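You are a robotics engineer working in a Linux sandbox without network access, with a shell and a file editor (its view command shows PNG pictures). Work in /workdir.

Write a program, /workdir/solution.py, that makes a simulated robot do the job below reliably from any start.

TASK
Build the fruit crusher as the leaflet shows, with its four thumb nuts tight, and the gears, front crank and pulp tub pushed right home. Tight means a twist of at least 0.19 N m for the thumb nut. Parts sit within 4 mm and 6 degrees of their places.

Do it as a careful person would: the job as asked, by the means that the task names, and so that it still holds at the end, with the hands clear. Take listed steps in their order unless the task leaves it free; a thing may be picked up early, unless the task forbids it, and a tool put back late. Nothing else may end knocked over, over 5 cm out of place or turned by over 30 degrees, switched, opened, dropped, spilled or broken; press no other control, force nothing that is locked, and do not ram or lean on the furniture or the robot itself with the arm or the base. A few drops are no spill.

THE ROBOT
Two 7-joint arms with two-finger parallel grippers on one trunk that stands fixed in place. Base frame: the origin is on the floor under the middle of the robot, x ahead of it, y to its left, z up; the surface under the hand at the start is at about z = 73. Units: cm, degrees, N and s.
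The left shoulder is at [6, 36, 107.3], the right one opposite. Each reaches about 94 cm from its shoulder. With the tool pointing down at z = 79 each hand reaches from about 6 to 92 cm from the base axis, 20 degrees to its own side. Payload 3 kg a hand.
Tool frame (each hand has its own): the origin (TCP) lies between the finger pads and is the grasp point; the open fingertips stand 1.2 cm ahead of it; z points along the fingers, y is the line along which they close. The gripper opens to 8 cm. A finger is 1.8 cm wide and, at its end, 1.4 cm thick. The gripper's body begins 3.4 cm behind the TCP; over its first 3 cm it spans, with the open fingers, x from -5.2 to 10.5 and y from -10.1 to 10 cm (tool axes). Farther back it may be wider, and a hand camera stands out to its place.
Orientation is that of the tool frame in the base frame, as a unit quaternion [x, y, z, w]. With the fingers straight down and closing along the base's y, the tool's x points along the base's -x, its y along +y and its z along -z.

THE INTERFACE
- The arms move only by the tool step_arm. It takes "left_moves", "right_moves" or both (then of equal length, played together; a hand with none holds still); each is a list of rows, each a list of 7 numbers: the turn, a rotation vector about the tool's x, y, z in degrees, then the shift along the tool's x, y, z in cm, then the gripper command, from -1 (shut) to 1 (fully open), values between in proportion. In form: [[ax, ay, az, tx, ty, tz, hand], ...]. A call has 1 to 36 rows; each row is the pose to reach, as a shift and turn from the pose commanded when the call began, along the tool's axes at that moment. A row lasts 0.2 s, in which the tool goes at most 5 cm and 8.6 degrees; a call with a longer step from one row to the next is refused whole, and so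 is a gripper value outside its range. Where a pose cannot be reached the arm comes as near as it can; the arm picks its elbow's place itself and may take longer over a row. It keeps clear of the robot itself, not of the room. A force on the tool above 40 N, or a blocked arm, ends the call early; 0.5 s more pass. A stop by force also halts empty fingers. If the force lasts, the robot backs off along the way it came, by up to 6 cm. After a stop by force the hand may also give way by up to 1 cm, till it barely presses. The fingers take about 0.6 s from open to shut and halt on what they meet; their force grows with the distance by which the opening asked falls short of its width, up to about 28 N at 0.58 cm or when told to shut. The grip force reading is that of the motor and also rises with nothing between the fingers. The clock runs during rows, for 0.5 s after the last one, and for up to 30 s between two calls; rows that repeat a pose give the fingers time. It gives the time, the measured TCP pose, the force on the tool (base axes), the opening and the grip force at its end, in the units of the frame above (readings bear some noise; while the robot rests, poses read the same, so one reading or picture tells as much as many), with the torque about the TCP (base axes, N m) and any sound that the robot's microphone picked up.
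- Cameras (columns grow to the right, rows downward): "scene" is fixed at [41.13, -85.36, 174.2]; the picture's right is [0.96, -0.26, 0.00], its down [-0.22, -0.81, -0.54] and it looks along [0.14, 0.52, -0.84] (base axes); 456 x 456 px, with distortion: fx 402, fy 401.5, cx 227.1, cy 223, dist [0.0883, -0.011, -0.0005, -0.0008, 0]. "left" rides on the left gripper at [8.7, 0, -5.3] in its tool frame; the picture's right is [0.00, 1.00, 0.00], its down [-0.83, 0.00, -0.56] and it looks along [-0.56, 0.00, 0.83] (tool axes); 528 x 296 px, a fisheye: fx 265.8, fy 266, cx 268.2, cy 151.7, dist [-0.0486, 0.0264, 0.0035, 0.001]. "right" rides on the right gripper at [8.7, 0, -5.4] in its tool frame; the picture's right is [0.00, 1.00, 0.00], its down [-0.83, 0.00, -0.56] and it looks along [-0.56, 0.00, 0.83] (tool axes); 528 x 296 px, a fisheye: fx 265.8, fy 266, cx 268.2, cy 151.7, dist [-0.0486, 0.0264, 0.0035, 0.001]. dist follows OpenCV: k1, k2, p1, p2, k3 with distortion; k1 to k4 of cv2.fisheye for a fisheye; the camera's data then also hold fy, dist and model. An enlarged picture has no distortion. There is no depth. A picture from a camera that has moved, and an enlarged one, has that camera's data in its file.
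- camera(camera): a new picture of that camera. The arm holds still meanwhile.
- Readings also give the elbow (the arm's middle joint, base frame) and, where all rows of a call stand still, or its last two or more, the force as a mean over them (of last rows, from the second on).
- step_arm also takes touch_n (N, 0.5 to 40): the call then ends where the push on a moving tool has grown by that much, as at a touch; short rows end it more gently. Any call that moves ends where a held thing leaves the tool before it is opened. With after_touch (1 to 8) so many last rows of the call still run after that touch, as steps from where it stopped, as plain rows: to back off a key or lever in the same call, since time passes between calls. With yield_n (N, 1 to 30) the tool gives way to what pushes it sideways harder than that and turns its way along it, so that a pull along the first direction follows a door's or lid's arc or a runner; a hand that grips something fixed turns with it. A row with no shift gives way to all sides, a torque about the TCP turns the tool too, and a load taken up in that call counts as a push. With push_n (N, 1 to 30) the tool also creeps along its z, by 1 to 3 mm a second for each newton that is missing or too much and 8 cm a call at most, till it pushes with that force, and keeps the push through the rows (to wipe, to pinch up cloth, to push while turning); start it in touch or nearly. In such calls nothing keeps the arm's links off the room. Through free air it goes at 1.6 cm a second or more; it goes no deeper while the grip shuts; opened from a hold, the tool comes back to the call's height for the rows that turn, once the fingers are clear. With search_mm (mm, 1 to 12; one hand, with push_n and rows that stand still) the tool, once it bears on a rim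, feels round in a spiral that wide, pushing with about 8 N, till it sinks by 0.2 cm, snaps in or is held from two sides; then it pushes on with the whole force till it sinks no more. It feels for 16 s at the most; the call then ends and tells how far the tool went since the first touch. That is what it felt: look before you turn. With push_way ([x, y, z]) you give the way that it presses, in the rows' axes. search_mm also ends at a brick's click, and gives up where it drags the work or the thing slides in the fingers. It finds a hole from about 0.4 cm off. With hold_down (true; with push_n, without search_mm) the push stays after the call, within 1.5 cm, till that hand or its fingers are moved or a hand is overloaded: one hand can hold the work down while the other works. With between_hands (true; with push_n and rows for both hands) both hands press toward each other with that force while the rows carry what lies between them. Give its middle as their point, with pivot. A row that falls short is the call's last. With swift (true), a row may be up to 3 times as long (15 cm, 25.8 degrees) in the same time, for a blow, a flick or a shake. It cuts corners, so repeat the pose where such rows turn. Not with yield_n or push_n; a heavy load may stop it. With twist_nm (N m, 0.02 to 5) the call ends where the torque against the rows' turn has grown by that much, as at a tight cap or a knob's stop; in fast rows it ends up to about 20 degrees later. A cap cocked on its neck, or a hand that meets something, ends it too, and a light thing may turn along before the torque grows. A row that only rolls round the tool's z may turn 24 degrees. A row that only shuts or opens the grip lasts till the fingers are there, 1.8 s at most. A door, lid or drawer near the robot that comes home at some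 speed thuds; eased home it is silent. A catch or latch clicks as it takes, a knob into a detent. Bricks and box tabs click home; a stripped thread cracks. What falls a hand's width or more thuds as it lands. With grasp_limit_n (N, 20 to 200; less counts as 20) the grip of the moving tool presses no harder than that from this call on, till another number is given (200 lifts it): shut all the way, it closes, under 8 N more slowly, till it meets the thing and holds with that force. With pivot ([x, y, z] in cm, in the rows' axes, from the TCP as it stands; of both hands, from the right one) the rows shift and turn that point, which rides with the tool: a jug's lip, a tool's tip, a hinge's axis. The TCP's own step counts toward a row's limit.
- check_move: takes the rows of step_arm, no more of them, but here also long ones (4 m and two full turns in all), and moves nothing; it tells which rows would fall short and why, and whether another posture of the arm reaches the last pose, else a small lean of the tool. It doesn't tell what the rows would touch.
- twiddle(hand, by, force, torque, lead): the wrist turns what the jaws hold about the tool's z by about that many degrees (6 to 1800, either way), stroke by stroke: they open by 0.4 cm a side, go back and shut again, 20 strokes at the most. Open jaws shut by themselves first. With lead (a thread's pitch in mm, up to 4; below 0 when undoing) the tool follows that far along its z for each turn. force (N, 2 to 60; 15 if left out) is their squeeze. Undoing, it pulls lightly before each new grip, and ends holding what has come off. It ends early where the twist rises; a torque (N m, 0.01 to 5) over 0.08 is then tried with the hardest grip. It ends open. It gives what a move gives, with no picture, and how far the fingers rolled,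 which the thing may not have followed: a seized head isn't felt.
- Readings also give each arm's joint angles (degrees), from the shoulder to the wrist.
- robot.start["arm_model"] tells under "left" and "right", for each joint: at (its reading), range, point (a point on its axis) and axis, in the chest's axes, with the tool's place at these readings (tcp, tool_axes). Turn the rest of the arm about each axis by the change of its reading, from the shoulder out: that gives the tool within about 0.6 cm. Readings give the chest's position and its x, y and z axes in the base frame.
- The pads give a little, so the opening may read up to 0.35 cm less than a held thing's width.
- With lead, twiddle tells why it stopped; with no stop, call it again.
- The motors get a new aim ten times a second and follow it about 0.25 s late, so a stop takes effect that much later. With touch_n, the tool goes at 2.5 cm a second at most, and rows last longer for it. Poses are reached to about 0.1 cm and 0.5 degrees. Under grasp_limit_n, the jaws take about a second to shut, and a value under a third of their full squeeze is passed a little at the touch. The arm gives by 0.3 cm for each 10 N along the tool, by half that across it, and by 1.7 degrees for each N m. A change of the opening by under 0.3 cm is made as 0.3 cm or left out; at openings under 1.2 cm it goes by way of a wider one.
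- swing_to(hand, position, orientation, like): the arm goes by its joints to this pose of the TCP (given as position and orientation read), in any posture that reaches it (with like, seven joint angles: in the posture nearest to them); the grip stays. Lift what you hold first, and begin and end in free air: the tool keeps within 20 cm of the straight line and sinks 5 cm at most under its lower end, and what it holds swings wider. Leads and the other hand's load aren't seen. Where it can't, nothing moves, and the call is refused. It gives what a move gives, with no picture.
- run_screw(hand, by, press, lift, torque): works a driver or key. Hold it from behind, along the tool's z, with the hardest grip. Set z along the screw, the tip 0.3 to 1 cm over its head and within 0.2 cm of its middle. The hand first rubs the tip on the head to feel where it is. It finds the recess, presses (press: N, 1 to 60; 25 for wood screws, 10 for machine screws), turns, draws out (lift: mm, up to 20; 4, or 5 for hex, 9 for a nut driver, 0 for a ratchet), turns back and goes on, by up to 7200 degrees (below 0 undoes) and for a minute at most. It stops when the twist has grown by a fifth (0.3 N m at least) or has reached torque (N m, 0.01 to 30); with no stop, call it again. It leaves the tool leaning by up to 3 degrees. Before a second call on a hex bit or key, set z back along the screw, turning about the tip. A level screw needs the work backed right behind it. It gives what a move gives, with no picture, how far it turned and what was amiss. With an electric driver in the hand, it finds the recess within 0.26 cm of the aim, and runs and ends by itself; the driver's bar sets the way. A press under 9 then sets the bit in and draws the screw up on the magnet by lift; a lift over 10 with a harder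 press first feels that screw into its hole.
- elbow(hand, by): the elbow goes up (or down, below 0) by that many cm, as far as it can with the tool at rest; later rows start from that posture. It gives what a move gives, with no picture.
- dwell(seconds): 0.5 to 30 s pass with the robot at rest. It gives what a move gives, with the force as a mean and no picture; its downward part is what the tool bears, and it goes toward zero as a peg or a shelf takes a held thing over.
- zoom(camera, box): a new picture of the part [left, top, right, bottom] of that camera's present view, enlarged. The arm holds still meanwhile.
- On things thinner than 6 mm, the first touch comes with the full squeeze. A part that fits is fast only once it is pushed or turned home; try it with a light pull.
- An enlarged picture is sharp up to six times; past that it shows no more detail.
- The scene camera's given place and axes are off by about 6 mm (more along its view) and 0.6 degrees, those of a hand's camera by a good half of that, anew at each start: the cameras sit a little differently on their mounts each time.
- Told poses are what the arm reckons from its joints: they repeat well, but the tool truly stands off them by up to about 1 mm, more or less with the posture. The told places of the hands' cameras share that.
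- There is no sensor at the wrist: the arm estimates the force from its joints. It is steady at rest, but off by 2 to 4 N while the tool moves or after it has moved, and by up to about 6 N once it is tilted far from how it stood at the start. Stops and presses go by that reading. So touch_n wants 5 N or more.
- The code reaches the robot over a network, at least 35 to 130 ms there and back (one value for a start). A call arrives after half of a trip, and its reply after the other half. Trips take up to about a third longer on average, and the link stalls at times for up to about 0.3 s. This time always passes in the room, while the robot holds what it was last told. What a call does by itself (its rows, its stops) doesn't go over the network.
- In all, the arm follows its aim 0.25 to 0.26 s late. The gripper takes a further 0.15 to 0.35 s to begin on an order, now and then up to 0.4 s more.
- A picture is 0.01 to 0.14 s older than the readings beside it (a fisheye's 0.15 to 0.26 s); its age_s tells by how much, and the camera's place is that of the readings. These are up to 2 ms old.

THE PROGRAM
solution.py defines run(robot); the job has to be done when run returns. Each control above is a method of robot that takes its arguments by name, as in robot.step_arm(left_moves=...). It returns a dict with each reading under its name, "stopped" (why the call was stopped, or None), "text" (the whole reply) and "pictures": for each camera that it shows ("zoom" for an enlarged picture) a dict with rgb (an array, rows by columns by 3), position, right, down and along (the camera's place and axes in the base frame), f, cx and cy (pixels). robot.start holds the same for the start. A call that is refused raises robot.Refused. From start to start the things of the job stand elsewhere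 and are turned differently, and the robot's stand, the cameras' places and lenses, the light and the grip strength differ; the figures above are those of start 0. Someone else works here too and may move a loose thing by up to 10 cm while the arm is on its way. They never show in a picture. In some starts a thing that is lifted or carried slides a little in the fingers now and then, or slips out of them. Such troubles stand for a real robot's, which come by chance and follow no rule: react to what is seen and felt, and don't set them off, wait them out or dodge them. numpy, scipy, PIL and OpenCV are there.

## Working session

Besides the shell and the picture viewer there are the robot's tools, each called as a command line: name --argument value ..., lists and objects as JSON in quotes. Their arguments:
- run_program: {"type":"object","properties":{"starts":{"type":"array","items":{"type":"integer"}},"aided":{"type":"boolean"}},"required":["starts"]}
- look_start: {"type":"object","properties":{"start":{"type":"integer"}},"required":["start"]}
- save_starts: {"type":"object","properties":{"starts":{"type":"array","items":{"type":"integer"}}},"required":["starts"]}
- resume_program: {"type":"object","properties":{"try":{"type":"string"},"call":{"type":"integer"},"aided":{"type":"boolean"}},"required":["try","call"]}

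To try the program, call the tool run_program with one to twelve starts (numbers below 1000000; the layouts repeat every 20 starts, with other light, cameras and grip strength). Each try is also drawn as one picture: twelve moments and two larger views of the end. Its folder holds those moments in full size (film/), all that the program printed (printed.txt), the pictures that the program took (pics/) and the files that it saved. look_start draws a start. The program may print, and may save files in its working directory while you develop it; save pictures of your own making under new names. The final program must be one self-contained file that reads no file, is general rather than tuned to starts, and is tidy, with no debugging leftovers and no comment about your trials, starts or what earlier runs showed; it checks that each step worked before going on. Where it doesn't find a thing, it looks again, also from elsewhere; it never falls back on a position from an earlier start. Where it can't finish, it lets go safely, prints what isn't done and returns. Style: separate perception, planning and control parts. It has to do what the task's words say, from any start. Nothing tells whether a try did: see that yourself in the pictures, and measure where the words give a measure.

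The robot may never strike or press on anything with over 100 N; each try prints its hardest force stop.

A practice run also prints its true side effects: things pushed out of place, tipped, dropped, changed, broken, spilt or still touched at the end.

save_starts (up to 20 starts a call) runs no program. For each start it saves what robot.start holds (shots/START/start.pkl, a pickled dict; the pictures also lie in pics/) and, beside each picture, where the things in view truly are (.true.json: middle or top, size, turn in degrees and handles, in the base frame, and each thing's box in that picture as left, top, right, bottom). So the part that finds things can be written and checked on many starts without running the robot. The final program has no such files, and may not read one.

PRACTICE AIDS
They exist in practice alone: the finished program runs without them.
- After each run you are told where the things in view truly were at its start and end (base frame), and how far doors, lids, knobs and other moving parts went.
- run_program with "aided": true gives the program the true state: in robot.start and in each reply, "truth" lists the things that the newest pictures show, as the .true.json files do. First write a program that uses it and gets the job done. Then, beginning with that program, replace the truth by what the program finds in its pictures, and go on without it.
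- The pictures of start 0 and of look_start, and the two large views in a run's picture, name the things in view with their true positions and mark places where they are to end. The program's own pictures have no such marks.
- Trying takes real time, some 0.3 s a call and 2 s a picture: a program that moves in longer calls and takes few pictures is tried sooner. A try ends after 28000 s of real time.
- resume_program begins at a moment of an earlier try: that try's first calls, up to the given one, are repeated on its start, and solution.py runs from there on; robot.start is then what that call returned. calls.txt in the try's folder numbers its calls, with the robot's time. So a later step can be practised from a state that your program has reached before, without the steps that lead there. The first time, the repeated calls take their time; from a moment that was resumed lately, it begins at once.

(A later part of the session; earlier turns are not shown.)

```bash
cd /workdir && ls && wc -l src/*.py dev/*
```

```text
__pycache__
dev
pics
runs
shots
solution.py
src
start0
view
   192 src/10_geometry.py
   189 src/20_models.py
   154 src/30_view.py
   239 src/32_fit.py
    93 src/34_scene.py
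   144 src/40_kin.py
   133 src/42_plan.py
    99 src/50_control.py
   221 src/55_handle.py
   187 src/60_job.py
     7 dev/build.sh
     1 dev/cL.npy
     1 dev/cR.npy
    64 dev/env.py
    45 dev/hooks.py
     4 dev/lg.sh
    37 dev/m_frame.py
    11 dev/m_leaf.py
    71 dev/m_parts.py
    18 dev/m_roller.py
    61 dev/meas.py
     6 dev/mk.sh
    12 dev/mont.py
     8 dev/sub.py
    14 dev/t_cal.py
     6 dev/t_fr.py
    12 dev/t_stock.py
    12 dev/tile.py
    11 dev/tr.py
    44 dev/x_cal.py
    17 dev/x_rol.py
    24 dev/x_run.py
    43 dev/x_survey.py
    38 dev/xlib.py
  2218 total
```

```bash
cd /workdir && cat src/00* src/10_geometry.py src/20_models.py
```

```text
"""Builds the fruit crusher of the leaflet with a two-armed robot.

The file has six parts: geometry, the kit's models, perception, planning, control and the job.
Lengths are in cm, angles in degrees and forces in N. A pose is a 4 x 4 matrix.
"""
import collections
import functools
import itertools

import cv2
import numpy as np
from scipy.spatial import ConvexHull
from scipy.spatial.transform import Rotation

# ======================================================================================
# Geometry
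# ======================================================================================

X, Y, Z = np.eye(3)


def shift(x=0.0, y=0.0, z=0.0):
    pose = np.eye(4)
    pose[:3, 3] = x, y, z
    return pose


def turn(axis, angle=1.0):
    pose = np.eye(4)
    pose[:3, :3] = cv2.Rodrigues(np.radians(np.asarray(axis, float) * angle))[0]
    return pose


def inverse(pose):
    out = np.eye(4)
    out[:3, :3] = pose[:3, :3].T
    out[:3, 3] = -pose[:3, :3].T @ pose[:3, 3]
    return out


def apply(pose, points):
    return np.asarray(points, float) @ pose[:3, :3].T + pose[:3, 3]


def from_axes(origin, axes):
    pose = shift(*origin)
    pose[:3, :3] = Rotation.from_matrix(np.transpose(axes)).as_matrix()
    return pose


def nudged(pose, twist):
    """The pose after a twist (a shift and a rotation vector) in base axes at its own origin."""
    out = turn(twist[3:]) @ pose
    out[:3, 3] = pose[:3, 3] + twist[:3]
    return out


def from_twist(twist):
    return shift(*twist[:3]) @ turn(twist[3:])


def to_twist(pose):
    return np.r_[pose[:3, 3], Rotation.from_matrix(pose[:3, :3]).as_rotvec(degrees=True)]


def twist_between(start, goal):
    spin = Rotation.from_matrix(goal[:3, :3] @ start[:3, :3].T)
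    return np.r_[goal[:3, 3] - start[:3, 3], spin.as_rotvec(degrees=True)]


def blend(start, goal, fraction):
    return nudged(start, fraction * twist_between(start, goal))


def gap(first, second):
    """The distance and the angle between two poses."""
    twist = twist_between(first, second)
    return np.linalg.norm(twist[:3]), np.linalg.norm(twist[3:])


def heading(direction):
    return np.degrees(np.arctan2(direction[1], direction[0]))


def wrap(angle, period=360.0):
    return (angle + period / 2) % period - period / 2


def unit(vectors):
    return vectors / np.maximum(np.linalg.norm(vectors, axis=-1, keepdims=True), 1e-9)


def box(xs, ys, zs):
    """The corners of a box; each side is a pair of limits or a half width."""
    spans = [(-s, s) if np.isscalar(s) else s for s in (xs, ys, zs)]
    return np.array(list(itertools.product(*spans)), float)


def ring(radius, z, sides=32, phase=0.0):
    angles = np.radians(phase) + np.arange(sides) * 2 * np.pi / sides
    return np.c_[radius * np.cos(angles), radius * np.sin(angles), np.full(sides, float(z))]


def lathe(*profile, sides=32):
    """The corners of a convex body of revolution about z, from (radius, z) pairs."""
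    return np.vstack([ring(radius, z, sides) for radius, z in profile])


def square(half, z):
    return ring(half * np.sqrt(2), z, 4, 45)


def outside_by(hull, points):
    """How far each point lies outside a flat convex hull, negative inside."""
    return (points[..., :2] @ hull.equations[:, :2].T + hull.equations[:, 2]).max(axis=-1)


class Shape:
    """A rigid thing made of convex solids.

    `marks` are closed loops on its faces, such as the rims of holes, each with its face's normal.
    """

    def __init__(self, solids, marks=(), step=0.25):
        self.solids = [np.asarray(solid, float) for solid in solids]
        self.corners = np.vstack(self.solids)
        self.middle = (self.corners.min(axis=0) + self.corners.max(axis=0)) / 2
        self.radius = np.linalg.norm(self.corners - self.middle, axis=1).max()
        hulls = [ConvexHull(solid) for solid in self.solids]
        faces = [np.unique(hull.equations.round(6) + 0.0, axis=0) for hull in hulls]
        self.planes = np.vstack(faces)
        self.first_plane = np.cumsum([0] + [len(f) for f in faces[:-1]])
        edges = [edge for hull in hulls for edge in self._hull_edges(hull)]
        self.lines = np.array([edge[:2] for edge in edges])
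        samples = self._sample(edges, step)
        samples = samples[self._on_crease(samples)]
        loops = [(a, b, normal, normal) for loop, normal in marks
                 for a, b in zip(loop, np.roll(loop, -1, axis=0))]
        sharp = np.einsum("ij,ij->i", samples[:, 2], samples[:, 3]) < 0.92
        if loops:
            samples = np.vstack([samples, self._sample(loops, step)])
        self.sharp = np.r_[sharp, np.ones(len(samples) - len(sharp), bool)]
        self.points, self.tangents = samples[:, 0], samples[:, 1]
        self.normals = samples[:, 2:]

    @staticmethod
    def _hull_edges(hull):
        for face, neighbours in enumerate(hull.neighbors):
            for corner, other in enumerate(neighbours):
                normals = hull.equations[[face, other], :3]
                if other > face and normals[0] @ normals[1] < 0.9999:
                    yield (*hull.points[np.delete(hull.simplices[face], corner)], *normals)

    @staticmethod
    def _sample(edges, step):
        """Rows of (point, tangent as long as the piece of edge it stands for, two normals)."""
        rows = []
        for start, end, first, second in edges:
            count = max(1, int(round(np.linalg.norm(end - start) / step)))
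            piece = (end - start) / count
            rows += [(start + piece * (k + 0.5), piece, first, second) for k in range(count)]
        return np.array(rows)

    def _on_crease(self, samples):
        """False for edges that lie buried, or flush with a neighbouring solid."""
        points, first, second = samples[:, 0], samples[:, 2], samples[:, 3]
        across, out = unit(first - second) * 0.02, unit(first + second) * 0.02
        filled = sum((self.distance(points + d) < 0).astype(int) for d in (across, -across, out))
        return filled % 2 == 0

    def distance(self, points):
        """A lower bound of each point's distance from the shape, negative inside."""
        heights = points @ self.planes[:, :3].T + self.planes[:, 3]
        return np.maximum.reduceat(heights, self.first_plane, axis=1).min(axis=1)

    def hides(self, eye, points, swell=-0.01):
        """Whether the shape, grown by `swell`, stands between the eye and each point."""
        if not len(points):
            return np.zeros(0, bool)
        heights = points @ self.planes[:, :3].T + self.planes[:, 3] - swell
        rates = (eye - points) @ self.planes[:, :3].T
        rates[np.abs(rates) < 1e-9] = 1e-9
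        crossing = -heights / rates
        enter = np.maximum.reduceat(np.where(rates < 0, crossing, 0), self.first_plane, axis=1)
        leave = np.minimum.reduceat(np.where(rates > 0, crossing, 1), self.first_plane, axis=1)
        return (np.maximum(enter, 0) < np.minimum(leave, 1)).any(axis=1)

    def outline(self, eye):
        """The indices of the edge samples that show from the eye."""
        facing = np.einsum("ijk,ik->ij", self.normals, eye - self.points) > 0
        shown = np.flatnonzero((self.sharp & facing.any(axis=1)) | (facing[:, 0] != facing[:, 1]))
        return shown[~self.hides(eye, self.points[shown])]


# ======================================================================================
# The kit and the hand
# ======================================================================================
# The frame's own axes: x from its open front to its back, y to the left, z up from the table.
# Shafts lie along y, with their square ends toward -y.

SIGNS = (1, -1)
TABLE_Z = 73.0
ALONG_Y = turn(X, -90)
BOARD_TOP, NOTCH_FLOOR, WALL_TOP, SEAT_TOP, STUD_TOP, RIM_TOP = 1.6, 9.9, 12.5, 14.5, 14.9, 15.2
WALL_Y, SHAFT_X, SHAFT_Z, STUD_X = 5.6, 2.6, 11.55, 8.5
BODY_Y, SHOULDER_Y, SHAFT_END_Y = 4.25, -7.0, -10.4


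def chamfered(xs, ys, zs, cut):
    """A box with its top edges cut off."""
    corners = box(xs, ys, (zs[0], zs[1] - cut))
    low, high = corners.min(axis=0) + cut, corners.max(axis=0) - cut
    return np.vstack([corners, box((low[0], high[0]), (low[1], high[1]), zs[1:])])


def frame_shape():
    solids = [box(10.98, 9.96, (0, BOARD_TOP)), box((6.65, 7.45), 4.7, (BOARD_TOP, 2.87))]
    for side in SIGNS:
        wall = (side * 4.7, side * 6.5)
        solids.append(box(9.8, wall, (BOARD_TOP, NOTCH_FLOOR)))
        solids += [chamfered(span, wall, (NOTCH_FLOOR, WALL_TOP), 0.15)
                   for span in ((-9.8, -3.9), 1.3, (3.9, 9.8))]
        solids.append(box((side * 5.5, side * 6.7), 4.6, (7.55, SEAT_TOP)))
        solids.append(chamfered((side * 6.25, side * 6.7), 4.6, (SEAT_TOP, RIM_TOP), 0.1))
        for end in SIGNS:
            solids.append(chamfered((end * 5.5, end * 6.25), (side * 4.3, side * 4.6),
                                    (SEAT_TOP, RIM_TOP), 0.1))
            solids.append(lathe((0.385, WALL_TOP), (0.385, STUD_TOP - 0.09), (0.295, STUD_TOP),
                                sides=16) + [end * STUD_X, side * WALL_Y, 0])
    return Shape(solids)


def block_shape():
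    solids = [box(0.7, 0.95, (0, 1.0))]
    for side in SIGNS:
        solids.append(np.vstack([box((side * 0.7, side * 1.25), 1.25, (0, 2.4)),
                                 box((side * 0.9, side * 1.25), 1.25, (2.6,))]))
        solids += [box((side * 1.25, side * 1.65), (end * 0.951, end * 1.25), (0, 2.6))
                   for end in SIGNS]
    return Shape([solid - [0, 0, 1.3] for solid in solids], step=0.12)


def roller_shape():
    wave = ((2.478, 0.03), (2.465, 0.086), (2.436, 0.149), (2.36, 0.248), (2.07, 0.53))
    ridge = np.vstack([box((x,), half, BODY_Y) for x, half in wave])
    solids = [lathe((2.18, -BODY_Y), (2.18, BODY_Y), sides=36)]
    solids += [apply(turn(Z, 30 * k), ridge) for k in range(12)]
    return Shape([apply(ALONG_Y, solid) for solid in solids] + shaft_solids(7.0), step=0.25)


def shaft_solids(far_end):
    end = np.vstack([square(0.455, SHOULDER_Y), square(0.455, SHAFT_END_Y + 0.12),
                     square(0.335, SHAFT_END_Y)])
    return [apply(ALONG_Y, lathe((0.65, SHOULDER_Y), (0.65, far_end), sides=24)), apply(ALONG_Y, end)]


def bar_shape():
    holes = [(ring(0.5, face * 0.49, 20) + [end * STUD_X, 0, 0], face * Z)
             for end in SIGNS for face in SIGNS]
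    return Shape([box(9.7, 0.84, 0.49)], holes, step=0.2)


def nut_shape():
    return Shape([lathe((0.785, -1.6), (0.785, 0.2)), lathe((1.32, 0.2), (1.32, 1.6))],
                 [(ring(0.45, face * 1.6, 20), face * Z) for face in SIGNS], step=0.15)


def gear_shape():
    tooth = np.vstack([box((1.97, 2.52), 0.285, 0.55), box((2.95,), 0.115, 0.55),
                       box((1.97, 2.95), 0.02, 0.695)])
    solids = [lathe((2.07, -0.695), (2.07, 0.695), sides=36)]
    solids += [apply(turn(Z, 30 * k), tooth) for k in range(12)]
    return Shape([apply(ALONG_Y, solid) for solid in solids], step=0.17)


def bore_shape():
    """The two mouths of a gear's square hole."""
    mouths = [(apply(ALONG_Y, square(0.595, face * 0.695)), face * Y) for face in SIGNS]
    return Shape([box(0.03, 0.03, 0.03)], mouths, step=0.06)


def crank_shape():
    """The origin is the socket's mouth; the arm lies along x."""
    handle = lathe((0.79, -2.9), (1.07, -3.38), (1.07, -7.42), (0.79, -7.9), sides=24)
    return Shape([apply(ALONG_Y, lathe((1.095, -2.9), (1.095, 0))),
                  box((0, 7.78), (-2.9, -2.35), 0.65), apply(ALONG_Y, handle) + [7, 0, 0]],
                 [(apply(ALONG_Y, square(0.595, 0)), Y)], step=0.15)


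def hopper_shape():
    levels = [(6.15, 4.2, 0), (6.15, 4.2, 1.2), (7.5, 7, 6.2), (7.5, 7, 7.8)]
    solids = []
    for tier, side in itertools.product(zip(levels, levels[1:]), SIGNS):
        solids.append(np.vstack([box((side * (x - 0.3), side * x), y, (z,)) for x, y, z in tier]))
        solids.append(np.vstack([box(x - 0.3, (side * (y - 0.3), side * y), (z,))
                                 for x, y, z in tier]))
    return Shape(solids)


def tub_shape():
    solids = [box(6.4, 4.3, (0, 0.3)), box((-10, -6.4), 1.2, (2.75, 4.4))]
    for side in SIGNS:
        solids += [box(6.4, (side * 4, side * 4.3), (0.3, 5)),
                   box((side * 6.1, side * 6.4), 4, (0.3, 5))]
    return Shape(solids)


def roller_rack_shape():
    solids = [box(7.38, 7.4, (0, 0.78))]
    for side in SIGNS:
        rail = (side * 4.92, side * 6.12)
        solids.append(box(6.9, rail, (0.78, 3)))
        solids += [box(span, rail, (3, 3.95)) for span in ((-6.9, -4.95), 3.48, (4.95, 6.9))]
    return Shape(solids, step=0.4)


def gear_rack_shape():
    solids = [box(3.95, 4.92, (0, 1.18))]
    for middle, side in itertools.product((2.7, -2.7), SIGNS):
        solids += [box(3.18, (middle + side * 0.86, middle + side * 1.22), (1.18, 2.6)),
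                   box((side * 2.83, side * 3.18), (middle - 0.86, middle + 0.86), (1.18, 2.6))]
    return Shape(solids, step=0.3)


def leaflet_shape():
    """The origin is the middle of the lower edge; the marks are the frames round the drawings."""
    slope = turn(Y, -60.6)
    panels = [(0.85, 27.3, 20.2, -20.2), (9.75, 18.6, 20.2, -20.2), (9.75, 27.3, 0, -10.1),
              (0.85, 27.3, 20.2, 10.1)]
    marks = [(apply(slope, box(panel[:2], panel[2:], (0,))[[0, 1, 3, 2]]), slope[:3, 2])
             for panel in panels]
    return Shape([np.vstack([box((15.7,), 21.1, (0,)), apply(slope, box((0, 30.5), 21.1, (0,)))])],
                 marks, step=0.8)


def pad_shape():
    """The black pad of the finger on the tool's +y side."""
    depth = (0.005, 0.95)
    return Shape([np.vstack([box(0.878, depth, (-0.53, 0.98)), box(0.75, depth, (1.08,)),
                             box(0.51, depth, (1.21,))])], step=0.08)


def finger_shape():
    """The finger on the tool's +y side, with its pad's face at y = 0."""
    return Shape([np.vstack([box(0.88, (0, 1.5), (-0.6, 0.9)), box(0.58, (0, 1.5), (1.2,))]),
                  np.vstack([box(0.9, (0.75, 1.7), (-0.6,)), box(1.05, (1.8, 2.65), (-2.2,))]),
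                  box(1.05, (1.1, 2.65), (-3.4, -2.2))], step=0.3)


def palm_shape():
    return Shape([np.vstack([box(1.7, 10.1, (-3.4, -10.3)), box(2.1, 5, (-3.4,)),
                             box(3.2, 4, (-8, -10.3))])], step=0.8)


def wrist_shape():
    """The wrist, and the camera and plug that stand out from it, in the tool's frame."""
    return Shape([box((6.9, 10.8), 1.5, (-4.6, -8.7)), box((3, 8), 1, (-7, -11)),
                  box((-5.2, -2.5), 2.2, (-4.1, -8.4)),
                  lathe((4.6, -10.3), (8.8, -12), (8.8, -15), (5.5, -17), (5.5, -29), sides=12)],
                 step=0.8)


SHAPES = {"frame": frame_shape(), "block": block_shape(), "roller": roller_shape(),
          "bar": bar_shape(), "nut": nut_shape(), "gear": gear_shape(), "crank": crank_shape(),
          "hopper": hopper_shape(), "tub": tub_shape(), "roller rack": roller_rack_shape(),
          "gear rack": gear_rack_shape(), "leaflet": leaflet_shape()}
SHAFT, BORE, PAD = Shape(shaft_solids(-BODY_Y), step=0.07), bore_shape(), pad_shape()
FINGER, PALM, WRIST = finger_shape(), palm_shape(), wrist_shape()
RACK_LOADS = {
    "roller rack": [("roller", shift(side * 4.22, 0, 3.65) @ turn(Y, side * 7.5))
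                    for side in SIGNS],
    "gear rack": [("gear", shift(0, side * 2.7, 4.07) @ turn(Y, -15)) for side in SIGNS]}
COUNTS = {"leaflet": 1, "roller rack": 1, "gear rack": 1, "hopper": 1, "tub": 1, "bar": 2,
          "crank": 1, "block": 4, "nut": 4}
POINTING_DOWN = turn(Y, 180)


def hand_bodies(tool, opening):
    """The hand as (shape, pose) pairs."""
    return [(FINGER, tool @ shift(y=opening / 2)),
            (FINGER, tool @ turn(Z, 180) @ shift(y=opening / 2)), (PALM, tool), (WRIST, tool)]cat: 'src/00*': No such file or directory
```

```bash
cd /workdir && cat src/30_view.py src/32_fit.py src/34_scene.py
```

```text
# ======================================================================================
# Perception
# ======================================================================================

class View:
    """An undistorted picture from a hand camera, with the tool's pose and opening at the time.

    `told` is the camera's given pose and `pose` the one in use.
    """

    def __init__(self, picture, tool, opening):
        self.rgb = np.asarray(picture["rgb"])
        self.focal = float(picture["f"])
        self.centre = np.array([picture["cx"], picture["cy"]], float)
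        self.size = np.array(self.rgb.shape[1::-1])
        self.told = from_axes(picture["position"], [picture[k] for k in ("right", "down", "along")])
        self.pose, self.tool, self.opening = self.told, tool, opening
        self.screens = hand_bodies(tool, opening)[:3]
        tone = np.sqrt(self.rgb.astype(np.float32) + 8) * 16
        self.tone = cv2.GaussianBlur(tone, (0, 0), 0.8)

    def corrected(self, offset):
        """The camera's pose if it sits off its given mount by this twist, in the tool's axes."""
        return nudged(self.told, (np.reshape(offset, (2, 3)) @ self.tool[:3, :3].T).ravel())

    @property
    def eye(self):
        return self.pose[:3, 3]

    def scale_at(self, shape, pose):
        """Pixels to the cm at a body's middle."""
        return self.focal / np.linalg.norm(apply(pose, shape.middle) - self.eye)

    def project(self, points):
        local = apply(inverse(self.pose), points)
        return local[..., :2] / np.maximum(local[..., 2:], 1e-3) * self.focal + self.centre

    def shows(self, pixels, margin=3):
        return ((pixels >= margin) & (pixels <= self.size - 1 - margin)).all(axis=-1)

    def on_level(self, pixels, z):
        """Where the rays through these pixels meet the level z."""
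        flat = (np.asarray(pixels, float) - self.centre) / self.focal
        rays = np.concatenate([flat, np.ones_like(flat[..., :1])], axis=-1) @ self.pose[:3, :3].T
        return self.eye + rays * (z - self.eye[2]) / rays[..., 2:]

    def in_sight(self, points, others, swell):
        """Whether each point is hidden neither by the hand nor by one of the other bodies."""
        free = np.ones(len(points), bool)
        rays = unit(points - self.eye)
        for shape, pose in [*self.screens, *others]:
            aside = np.linalg.norm(np.cross(rays, apply(pose, shape.middle) - self.eye), axis=1)
            near = free & (aside < shape.radius + swell)
            if near.any():
                back = inverse(pose)
                free[near] = ~shape.hides(apply(back, self.eye), apply(back, points[near]), swell)
        return free

    def edges_of(self, shape, pose, others=()):
        """The shape's visible edge samples: indices, pixels, unit normals and lengths in pixels."""
        index = shape.outline(apply(inverse(pose), self.eye))
        index = index[self.shows(self.project(apply(pose, shape.points[index])))]
        index = index[self.in_sight(apply(pose, shape.points[index]), others, 0.03)]
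        pixels = self.project(apply(pose, shape.points[index]))
        along = self.project(apply(pose, shape.points[index] + shape.tangents[index])) - pixels
        return index, pixels, unit(along)[:, ::-1] * [1, -1], np.linalg.norm(along, axis=1)

    def steps_across(self, pixels, normals, reach):
        """The colour steps along each normal: their offsets in pixels and their strengths."""
        ticks = np.arange(-reach - 2, reach + 3)
        line = pixels[:, None] + normals[:, None] * ticks[:, None]
        side = (normals[:, ::-1] * [1, -1])[:, None] * 2
        rails = [cv2.remap(self.tone, (line + k * side).astype(np.float32), None,
                           cv2.INTER_LINEAR, borderMode=cv2.BORDER_REPLICATE) for k in (-1, 0, 1)]
        mean = sum(rails) / 3
        slope = np.linalg.norm(mean[:, 2:] - mean[:, :-2], axis=2) / 2
        skew = np.linalg.norm(rails[2] - rails[0], axis=2)[:, 2:-2] / 4
        before, here, after = slope[:, :-2], slope[:, 1:-1], slope[:, 2:]
        peak = (here >= before) & (here > after) & (here > 1.3) & (skew < 0.45 * here + 0.3)
        nudge = (before - after) / np.minimum(2 * (before - 2 * here + after), -1e-6)
        return ticks[2:-2] + np.clip(nudge, -0.5, 0.5), here * peak

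    def nearest_steps(self, pixels, normals, reach):
        """For each normal, the offset of the likeliest step and how far to trust it (0 to 1)."""
        offsets, strengths = self.steps_across(pixels, normals, int(np.ceil(reach)))
        trust = strengths / (strengths + 4)
        best = np.argmax(trust * np.exp(-(offsets / reach) ** 2), axis=1)
        rows = np.arange(len(pixels))
        return offsets[rows, best], trust[rows, best]

    def edge_distances(self):
        """For each of twelve directions, the distance in pixels to an edge that runs that way."""
        dx, dy = (cv2.Sobel(self.tone, cv2.CV_32F, *order) for order in ((1, 0), (0, 1)))
        xx, yy, xy = ((a * b).sum(axis=2) for a, b in ((dx, dx), (dy, dy), (dx, dy)))
        strength = np.sqrt(xx + yy)
        normal = np.arctan2(cv2.blur(2 * xy, (3, 3)), cv2.blur(xx - yy, (3, 3))) / 2
        floor = max(14.0, 2.2 * float(np.median(strength)))
        edges = cv2.Canny((strength * np.cos(normal)).astype(np.int16),
                          (strength * np.sin(normal)).astype(np.int16),
                          floor, 2 * floor, L2gradient=True) > 0
        maps = []
        for direction in range(0, 180, 15):
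            alike = np.abs(wrap(np.degrees(normal) + 90 - direction, 180)) < 18
            maps.append(cv2.distanceTransform((~(edges & alike)).astype(np.uint8), cv2.DIST_L2, 3))
        return np.array(maps)

    def segments(self):
        """The picture's straight edges, as pairs of pixels."""
        finder = cv2.createLineSegmentDetector()
        found = [finder.detect(np.ascontiguousarray(self.rgb[..., channel]))[0]
                 for channel in (0, 2)]
        ends = np.vstack([np.zeros((0, 1, 4)), *(f for f in found if f is not None)])
        return ends.reshape(-1, 2, 2)

    def colours(self):
        """Masks of the kit's colours; bare metal and white plastic count as pale."""
        smooth = cv2.GaussianBlur(self.rgb, (0, 0), 1.0)
        red, green, blue = np.log(smooth.astype(np.float32) + 6).transpose(2, 0, 1)
        warmth = red - blue
        ground = min(0.6, np.percentile(warmth, 70))
        masks = {"green": green - red > 0.25, "table": np.abs(warmth - ground) < 0.13}
        masks["pale"] = ~masks["green"] & (warmth < 0.8)
        masks["warm"] = (warmth > ground + 0.2) | ((smooth[..., 0] > 235) & (warmth > 0.1))
        masks["dark"] = masks["pale"] & (green < np.percentile(green, 70) - 0.35)
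        return masks

    def patches(self, colour):
        """The middle pixels of the patches of a colour, largest first."""
        _, _, sizes, middles = cv2.connectedComponentsWithStats(self.colours[colour].astype(np.uint8))
        return middles[1:][np.argsort(-sizes[1:, cv2.CC_STAT_AREA])]

    def coloured(self, colour, pixels):
        column, row = np.moveaxis(np.clip(np.rint(pixels), 0, self.size - 1).astype(int), -1, 0)
        return self.colours[colour][row, column] & self.shows(pixels, 0)

    def rate(self, shape, index, poses, tolerance):
        """For each pose, the share of these edge samples that fall near a like edge."""
        local = (inverse(self.pose) @ poses).astype(np.float32)
        spin = local[:, :3, :3].transpose(0, 2, 1)
        points = shape.points[index].astype(np.float32) @ spin + local[:, None, :3, 3]
        tangents = shape.tangents[index].astype(np.float32) @ spin
        flat = points[..., :2] / np.maximum(points[..., 2:], 0.1)
        along = tangents[..., :2] - flat * tangents[..., 2:]
        pixels = flat * self.focal + self.centre
        column, row = np.moveaxis(np.clip(np.rint(pixels), 0, self.size - 1).astype(int), -1, 0)
        direction = np.rint(np.arctan2(along[..., 1], along[..., 0]) * 12 / np.pi).astype(int) % 12
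        near = np.maximum(0, 1 - self.edge_distances[direction, row, column] / tolerance)
        weights = np.linalg.norm(along, axis=2)
        return (near * weights * self.shows(pixels, 0)).sum(axis=1) / weights.sum(axis=1)


def thinned(index, most):
    return index[np.linspace(0, len(index) - 1, min(most, len(index))).astype(int)]


def align(sightings, slack, reaches=(6, 4, 3, 2)):
    """The unknowns that lay model edges best on picture edges.

    A sighting is (view, shape, others, place): `place` maps the unknowns to the poses of the
    camera and the shape, and `others` may hide it. `slack` is each unknown's expected size.
    """
    slack = np.asarray(slack, float)
    unknowns = np.zeros(len(slack))
    for reach in reaches:
        matches = []
        for view, shape, others, place in sightings:
            view.pose, pose = place(unknowns * slack)
            index, pixels, normals, lengths = view.edges_of(shape, pose, others)
            if len(index):
                offsets, trust = view.nearest_steps(pixels, normals, reach)
                weights = trust * np.minimum(lengths, 12) / 15
                matches.append((view, place, shape.points[index], normals,
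                                pixels + normals * offsets[:, None],
                                weights * min(1, 60 / (weights.sum() + 1e-9))))
        for _ in range(3):
            normal, right = np.eye(len(slack)), -unknowns
            for view, place, points, normals, targets, weights in matches:
                trials = [place(u * slack) for u in [unknowns, *(unknowns + 1e-3 * np.eye(len(slack)))]]
                local = np.array([apply(inverse(camera) @ pose, points) for camera, pose in trials])
                pixels = local[..., :2] / local[..., 2:] * view.focal + view.centre
                misses = ((pixels - targets) * normals).sum(axis=2)
                noise = np.hypot(0.4, 0.015 * view.focal / local[0, :, 2])
                weight = weights / (1 + (misses[0] / (0.35 * reach)) ** 2) / noise ** 2
                slopes = (misses[1:] - misses[0]) / 1e-3
                normal = normal + (slopes * weight) @ slopes.T
                right = right - (slopes * weight) @ misses[0]
            unknowns = unknowns + np.linalg.solve(normal, right)
    for view, _, _, place in sightings:
        view.pose = place(unknowns * slack)[0]
    return unknowns * slack


def support(views, shape, pose, others=()):
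    """The share of the shape's visible edges that the pictures bear out.

    Edges count in three groups by direction, so that one long line doesn't pass for a thing.
    """
    found, total = np.zeros(3), np.full(3, 1e-6)
    for view in views:
        index, pixels, normals, lengths = view.edges_of(shape, pose, others)
        if len(index):
            close = max(1.2, 0.035 * view.scale_at(shape, pose))
            offsets, trust = view.nearest_steps(pixels, normals, close + 1)
            group = np.abs(shape.tangents[index]).argmax(axis=1)
            borne = (np.abs(offsets) < close) * np.minimum(1, trust / 0.45)
            found += np.bincount(group, lengths * borne, 3)
            total += np.bincount(group, lengths, 3)
    mean = np.exp(np.average(np.log(found / total + 0.03), weights=total ** 0.5)) - 0.03
    return mean * min(1, total.sum() / 40)


def fit(views, shape, pose, slack, others=(), pivot=None, reaches=(6, 4, 3, 2)):
    """Refines a pose that is already right to a few pixels. Returns it with its support.

    `slack` tells how far the pose may shift along, and turn about, the axes of `pivot`.
    """
    pivot = shift(*pose[:3, 3]) if pivot is None else pivot
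    rest = inverse(pivot) @ pose

    def place(camera):
        return lambda twist: (camera, pivot @ from_twist(twist) @ rest)

    twist = align([(view, shape, others, place(view.pose)) for view in views], slack, reaches)
    found = pivot @ from_twist(twist) @ rest
    return found, support(views, shape, found, others)


def search(views, shape, pose, slack, others=(), pivot=None):
    """Finds a pose that may be off by two or three times `slack`. Returns it with its support."""
    slack = np.asarray(slack, float)
    pivot = shift(*pose[:3, 3]) if pivot is None else pivot
    rest = inverse(pivot) @ pose
    results = [fit(views, shape, pose, slack, others, pivot)]
    seen = [(view, thinned(index, 160)) for view in views
            if len(index := view.edges_of(shape, pose, others)[0]) > 10]
    if not seen:
        return results[0]
    random = np.random.default_rng(0)
    spread = max(slack[:3].max(), 0.6 * shape.radius * np.radians(slack[3:].max()))
    leaders = np.zeros((1, 6))
    for scale, count in ((1, 1500), (0.35, 700), (0.12, 500), (0.04, 300)):
        twists = np.resize(leaders, (count, 6)) + random.normal(size=(count, 6)) * slack * scale
        twists[:len(leaders)] = leaders
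        moves = np.tile(np.eye(4), (count, 1, 1))
        moves[:, :3, :3] = Rotation.from_rotvec(twists[:, 3:], degrees=True).as_matrix()
        moves[:, :3, 3] = twists[:, :3]
        rating = sum(view.rate(shape, index, pivot @ moves @ rest,
                               2 + 0.5 * spread * scale * view.scale_at(shape, pose))
                     for view, index in seen)
        leaders = distinct(twists[np.argsort(-rating)[:200]], slack * max(scale / 2, 0.15),
                           count // 50)
    for moved in (pivot @ from_twist(twist) for twist in leaders[:2]):
        results.append(fit(views, shape, moved @ rest, slack, others, moved))
    return max(results, key=lambda result: result[1])


def distinct(rows, spacing, most):
    """The first rows that differ from all earlier ones by more than `spacing` in some column."""
    kept = rows[:1]
    for row in rows[1:]:
        if len(kept) < most and (np.abs(kept - row) > spacing).any(axis=1).all():
            kept = np.vstack([kept, row])
    return kept


def calibrate(frame_views, pad_views, frame):
    """A hand camera's offset from its given mount, and the frame's pose.

    The finger pads, seen at known openings, fix the camera's place; the frame, seen from
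    several sides, fixes its direction.
    """
    view = pad_views[-1]
    pair = Shape([apply(inverse(view.tool) @ pose, PAD.corners) for _, pose in view.screens[:2]],
                 step=0.1)
    pads = [(view, pose) for view in pad_views for _, pose in view.screens[:2]]
    for view in pad_views:
        view.screens = []
    seen = search([view], pair, view.tool, [0.3] * 3 + [0.01] * 3)[0]
    first = np.r_[apply(inverse(seen), view.tool[:3, 3]), 0, 0, 0]
    for view in frame_views:
        view.pose = view.corrected(first)
    frame = search(frame_views, SHAPES["frame"], frame, [0.4, 0.4, 0.3, 0.01, 0.01, 0.5])[0]

    def pad_place(view, pose):
        return lambda x: (view.corrected(first + x[:6]), pose)

    def frame_place(view, own):
        return lambda x: (view.corrected(first + x[:6] + x[own:own + 6]), nudged(frame, x[6:12]))

    sightings = [(view, PAD, (), pad_place(view, pose)) for view, pose in pads]
    sightings += [(view, SHAPES["frame"], (), frame_place(view, 12 + 6 * k))
                  for k, view in enumerate(frame_views)]
    slack = [0.2] * 3 + [0.4] * 3 + [0.5, 0.5, 0.5, 0.02, 0.02, 1]
    found = align(sightings, slack + ([0.05] * 3 + [0.06] * 3) * len(frame_views), (8, 6, 4, 3, 2))
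    calibrate.found = found  #D
    return first + found[:6], nudged(frame, found[6:12])


COLOURS = {"frame": "green", "crank": "green", "block": "warm", "gear": "warm", "nut": "dark",
           "gear rack": "warm"}
SURE = 0.45
ON_TABLE = np.array([0.3, 0.3, 0.05, 0.1, 0.1, 4])
SNUG, SLIPPED = [0.12, 0.1, 0.12, 0.5, 1.5, 0.5], [0.4, 0.1, 0.4, 1, 12, 1]


class Finder:
    """Finds things of one kind that rest on a level surface in a given attitude."""

    def __init__(self, kind, attitude=np.eye(4)):
        self.kind, self.colour = kind, COLOURS.get(kind, "pale")
        self.shape = SHAPES[kind]
        if kind in RACK_LOADS:
            self.shape = Shape(self.shape.solids + [apply(pose, solid) for load, pose in RACK_LOADS[kind]
                                                    for solid in SHAPES[load].solids], step=0.5)
        self.rest = shift(z=-apply(attitude, self.shape.corners)[:, 2].min()) @ attitude
        above = apply(inverse(self.rest), [0, 0, 50])
        self.index = thinned(self.shape.outline(above), 140)
        middles = np.array([solid.mean(axis=0) for solid in self.shape.solids])
        spots = np.vstack([(solid + middle) / 2 for solid, middle in zip(self.shape.solids, middles)])
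        self.spots = apply(self.rest, spots[thinned(np.arange(len(spots)), 30)])
        lines = self.shape.lines[~self.shape.hides(above, self.shape.lines.mean(axis=1))]
        lines = apply(self.rest, lines)
        lines = lines[np.abs(lines[:, 0, 2] - lines[:, 1, 2]) < 0.05]
        lines = lines[np.argsort(-np.linalg.norm(lines[:, 0] - lines[:, 1], axis=1)
                                 - 0.01 * lines[:, 0, 2], kind="stable")]
        self.lines = distinct(lines.reshape(-1, 6), 0.25, 10).reshape(-1, 2, 3)
        self.round = kind == "nut" and abs(attitude[2, 2]) > 0.99

    def _along_segments(self, view, level):
        """Rows of (x, y, yaw) that lay a long edge of the model on a straight edge of the picture."""
        guesses = []
        for line in self.lines:
            ends = view.on_level(view.segments, level + line[0, 2])[..., :2]
            share = np.linalg.norm(ends[:, 1] - ends[:, 0], axis=1) / np.linalg.norm(line[1] - line[0])
            ends = ends[(share > 0.22) & (share < 1.15)] @ [1, 1j]
            own = line[:, :2] @ [1, 1j]
            for pair, end in itertools.product((ends, ends[:, ::-1]), (0, 1)):
                yaw = np.angle((pair[:, 1] - pair[:, 0]) / (own[1] - own[0]))
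                origin = pair[:, end] - own[end] * np.exp(1j * yaw)
                guesses.append(np.c_[origin.real, origin.imag, np.degrees(yaw)])
        return np.vstack(guesses)

    def _on_colour(self, view, level, others, scale):
        """Rows of (x, y, yaw) on patches of the thing's colour that nothing known accounts for."""
        stride = max(2, int(0.14 * self.shape.radius * scale))
        patches = cv2.morphologyEx(view.colours[self.colour].astype(np.uint8), cv2.MORPH_CLOSE,
                                   np.ones((int(1.2 * scale) | 1,) * 2, np.uint8))
        pixels = np.argwhere(patches[::stride, ::stride])[:, ::-1] * stride
        places = view.on_level(pixels, level + self.rest[2, 3])
        places = places[unclaimed(view, places, others)]
        yaws = [0] if self.round else np.arange(0, 360, 12)
        return np.c_[np.repeat(places[:, :2], len(yaws), axis=0), np.tile(yaws, len(places))]

    def _poses(self, guesses, level):
        poses = np.tile(np.eye(4), (len(guesses), 1, 1))
        poses[:, :3, :3] = Rotation.from_euler("z", guesses[:, 2:], degrees=True).as_matrix()
        poses[:, :2, 3], poses[:, 2, 3] = guesses[:, :2], level
        return poses

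    def find(self, view, level, others, most):
        """(pose, support) of the best matches in a picture."""
        scale = view.focal / (view.eye[2] - level)
        if self.shape.radius > 4:
            guesses = self._along_segments(view, level)
        else:
            guesses = self._on_colour(view, level, others, scale)
        guesses = guesses[thinned(np.arange(len(guesses)), 30000)]
        if not len(guesses):
            return []
        poses = self._poses(guesses, level)
        spots = self.spots @ poses[:, :3, :3].transpose(0, 2, 1) + poses[:, None, :3, 3]
        likely = view.coloured(self.colour, view.project(spots)).mean(axis=1) > 0.3
        likely[likely] = unclaimed(view, spots[likely].mean(axis=1), others)
        guesses, poses = guesses[likely], poses[likely] @ self.rest
        if not len(guesses):
            return []
        rating = view.rate(self.shape, self.index, poses, 2 + 0.3 * scale)
        order = np.argsort(-rating)[:400]
        found = []
        for *_, k in distinct(np.c_[guesses[order, :2], order], [1.2, 1.2, np.inf], most):
            if rating[int(k)] > 0.3:
                found.append(search([view], self.shape, poses[int(k)], ON_TABLE, others))
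        return [result for result in found if on_table(view, self.shape, result[0], level, others)]


def unclaimed(view, points, others):
    """Whether each point is in plain sight, with no known thing round it or right behind it."""
    return view.in_sight(points + unit(points - view.eye), others, 0.2)


def on_table(view, shape, pose, level, others):
    """Whether the table's colour shows round a body."""
    corners = apply(pose, shape.corners) * [1, 1, 0]
    outward = ring(0.8, level, 24)
    points = corners[np.argmax(outward @ corners.T, axis=1)] + outward
    points = points[view.shows(view.project(points)) & view.in_sight(points, [(shape, pose), *others], 0.1)]
    return view.coloured("table", view.project(points)).sum() > 0.3 * len(points)


def overlap(first, second):
    """Whether two bodies share a good part of the smaller one's ground."""
    small, large = sorted((ConvexHull(apply(pose, shape.corners)[:, :2])
                           for shape, pose in (first, second)), key=lambda hull: hull.volume)
    rim = small.points[small.vertices]
    return (outside_by(large, (rim + rim.mean(axis=0)) / 2) < 0).mean() > 0.25


class Thing:
    def __init__(self, kind, pose):
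        self.kind, self.shape, self.pose = kind, SHAPES[kind], pose
        self.fitted = kind == "frame"

    @property
    def middle(self):
        return apply(self.pose, self.shape.middle)


class Scene:
    """What the robot believes to stand where."""

    def __init__(self):
        self.level = TABLE_Z
        self.things = []

    @property
    def frame(self):
        return self.things[0].pose

    def move_frame(self, pose):
        """Takes a fresh measure of the frame; all that is fitted goes with it."""
        change = pose @ inverse(self.frame)
        for thing in self.things:
            if thing.fitted:
                thing.pose = from_twist(to_twist(change @ thing.pose))

    def loose(self, kind):
        return [thing for thing in self.things if thing.kind == kind and not thing.fitted]

    def bodies(self, *without):
        return [(thing.shape, thing.pose) for thing in self.things if thing not in without]

    def sightings(self, views, finder, most):
        """(pose, support) of things that the views bear out and nothing known accounts for."""
        known, shape = self.bodies(), finder.shape

        def best_apart(results, least, count):
            kept = []
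            for pose, rating in sorted(results, key=lambda result: -result[1]):
                rivals = known + [(shape, other) for other, _ in kept]
                if rating > least and not any(overlap((shape, pose), rival) for rival in rivals):
                    kept.append((pose, rating))
            return kept[:count]

        def in_all_views(pose):
            lengths = np.array([view.edges_of(shape, pose, known)[3].sum() for view in views])
            fits = [(fit([view], shape, pose, ON_TABLE / 2, known, reaches=(4, 2)), length ** 2)
                    for view, length in zip(views, lengths) if length >= 0.4 * lengths.max()]
            mean = np.average([[*twist_between(pose, found), rating] for (found, rating), _ in fits],
                              axis=0, weights=[weight for _, weight in fits])
            whole = max(view.shows(view.project(apply(pose, shape.corners))).mean() for view in views)
            return nudged(pose, mean[:6]), mean[6] * (whole if shape.radius < 20 else 1)

        glimpses = [result for view in views
                    for result in finder.find(view, self.level, known, most + 2)]
        checked = [in_all_views(nudged(pose, [0, 0, 0, 0, 0, yaw]))
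                   for pose, _ in best_apart(glimpses, 0.35, most + 4) for yaw in (0, 180)]
        note('sightings', finder.kind, [(p[:2, 3].round(1).tolist(), round(float(r), 2)) for p, r in checked])  #D
        return best_apart(checked, 0.4, most)

    def take_stock(self, views):
        """Adds the things of the kit that the views show. Returns the kinds still missing."""
        missing = []
        for kind, count in COUNTS.items():
            wanted = count - sum(thing.kind == kind for thing in self.things)
            found = self.sightings(views, Finder(kind), wanted) if wanted else []
            for pose, _ in found:
                self.things.append(Thing(kind, pose))
                self.things += [Thing(load, pose @ place) for load, place in RACK_LOADS.get(kind, ())]
            if len(found) < wanted:
                missing.append(kind)
        return missing
```

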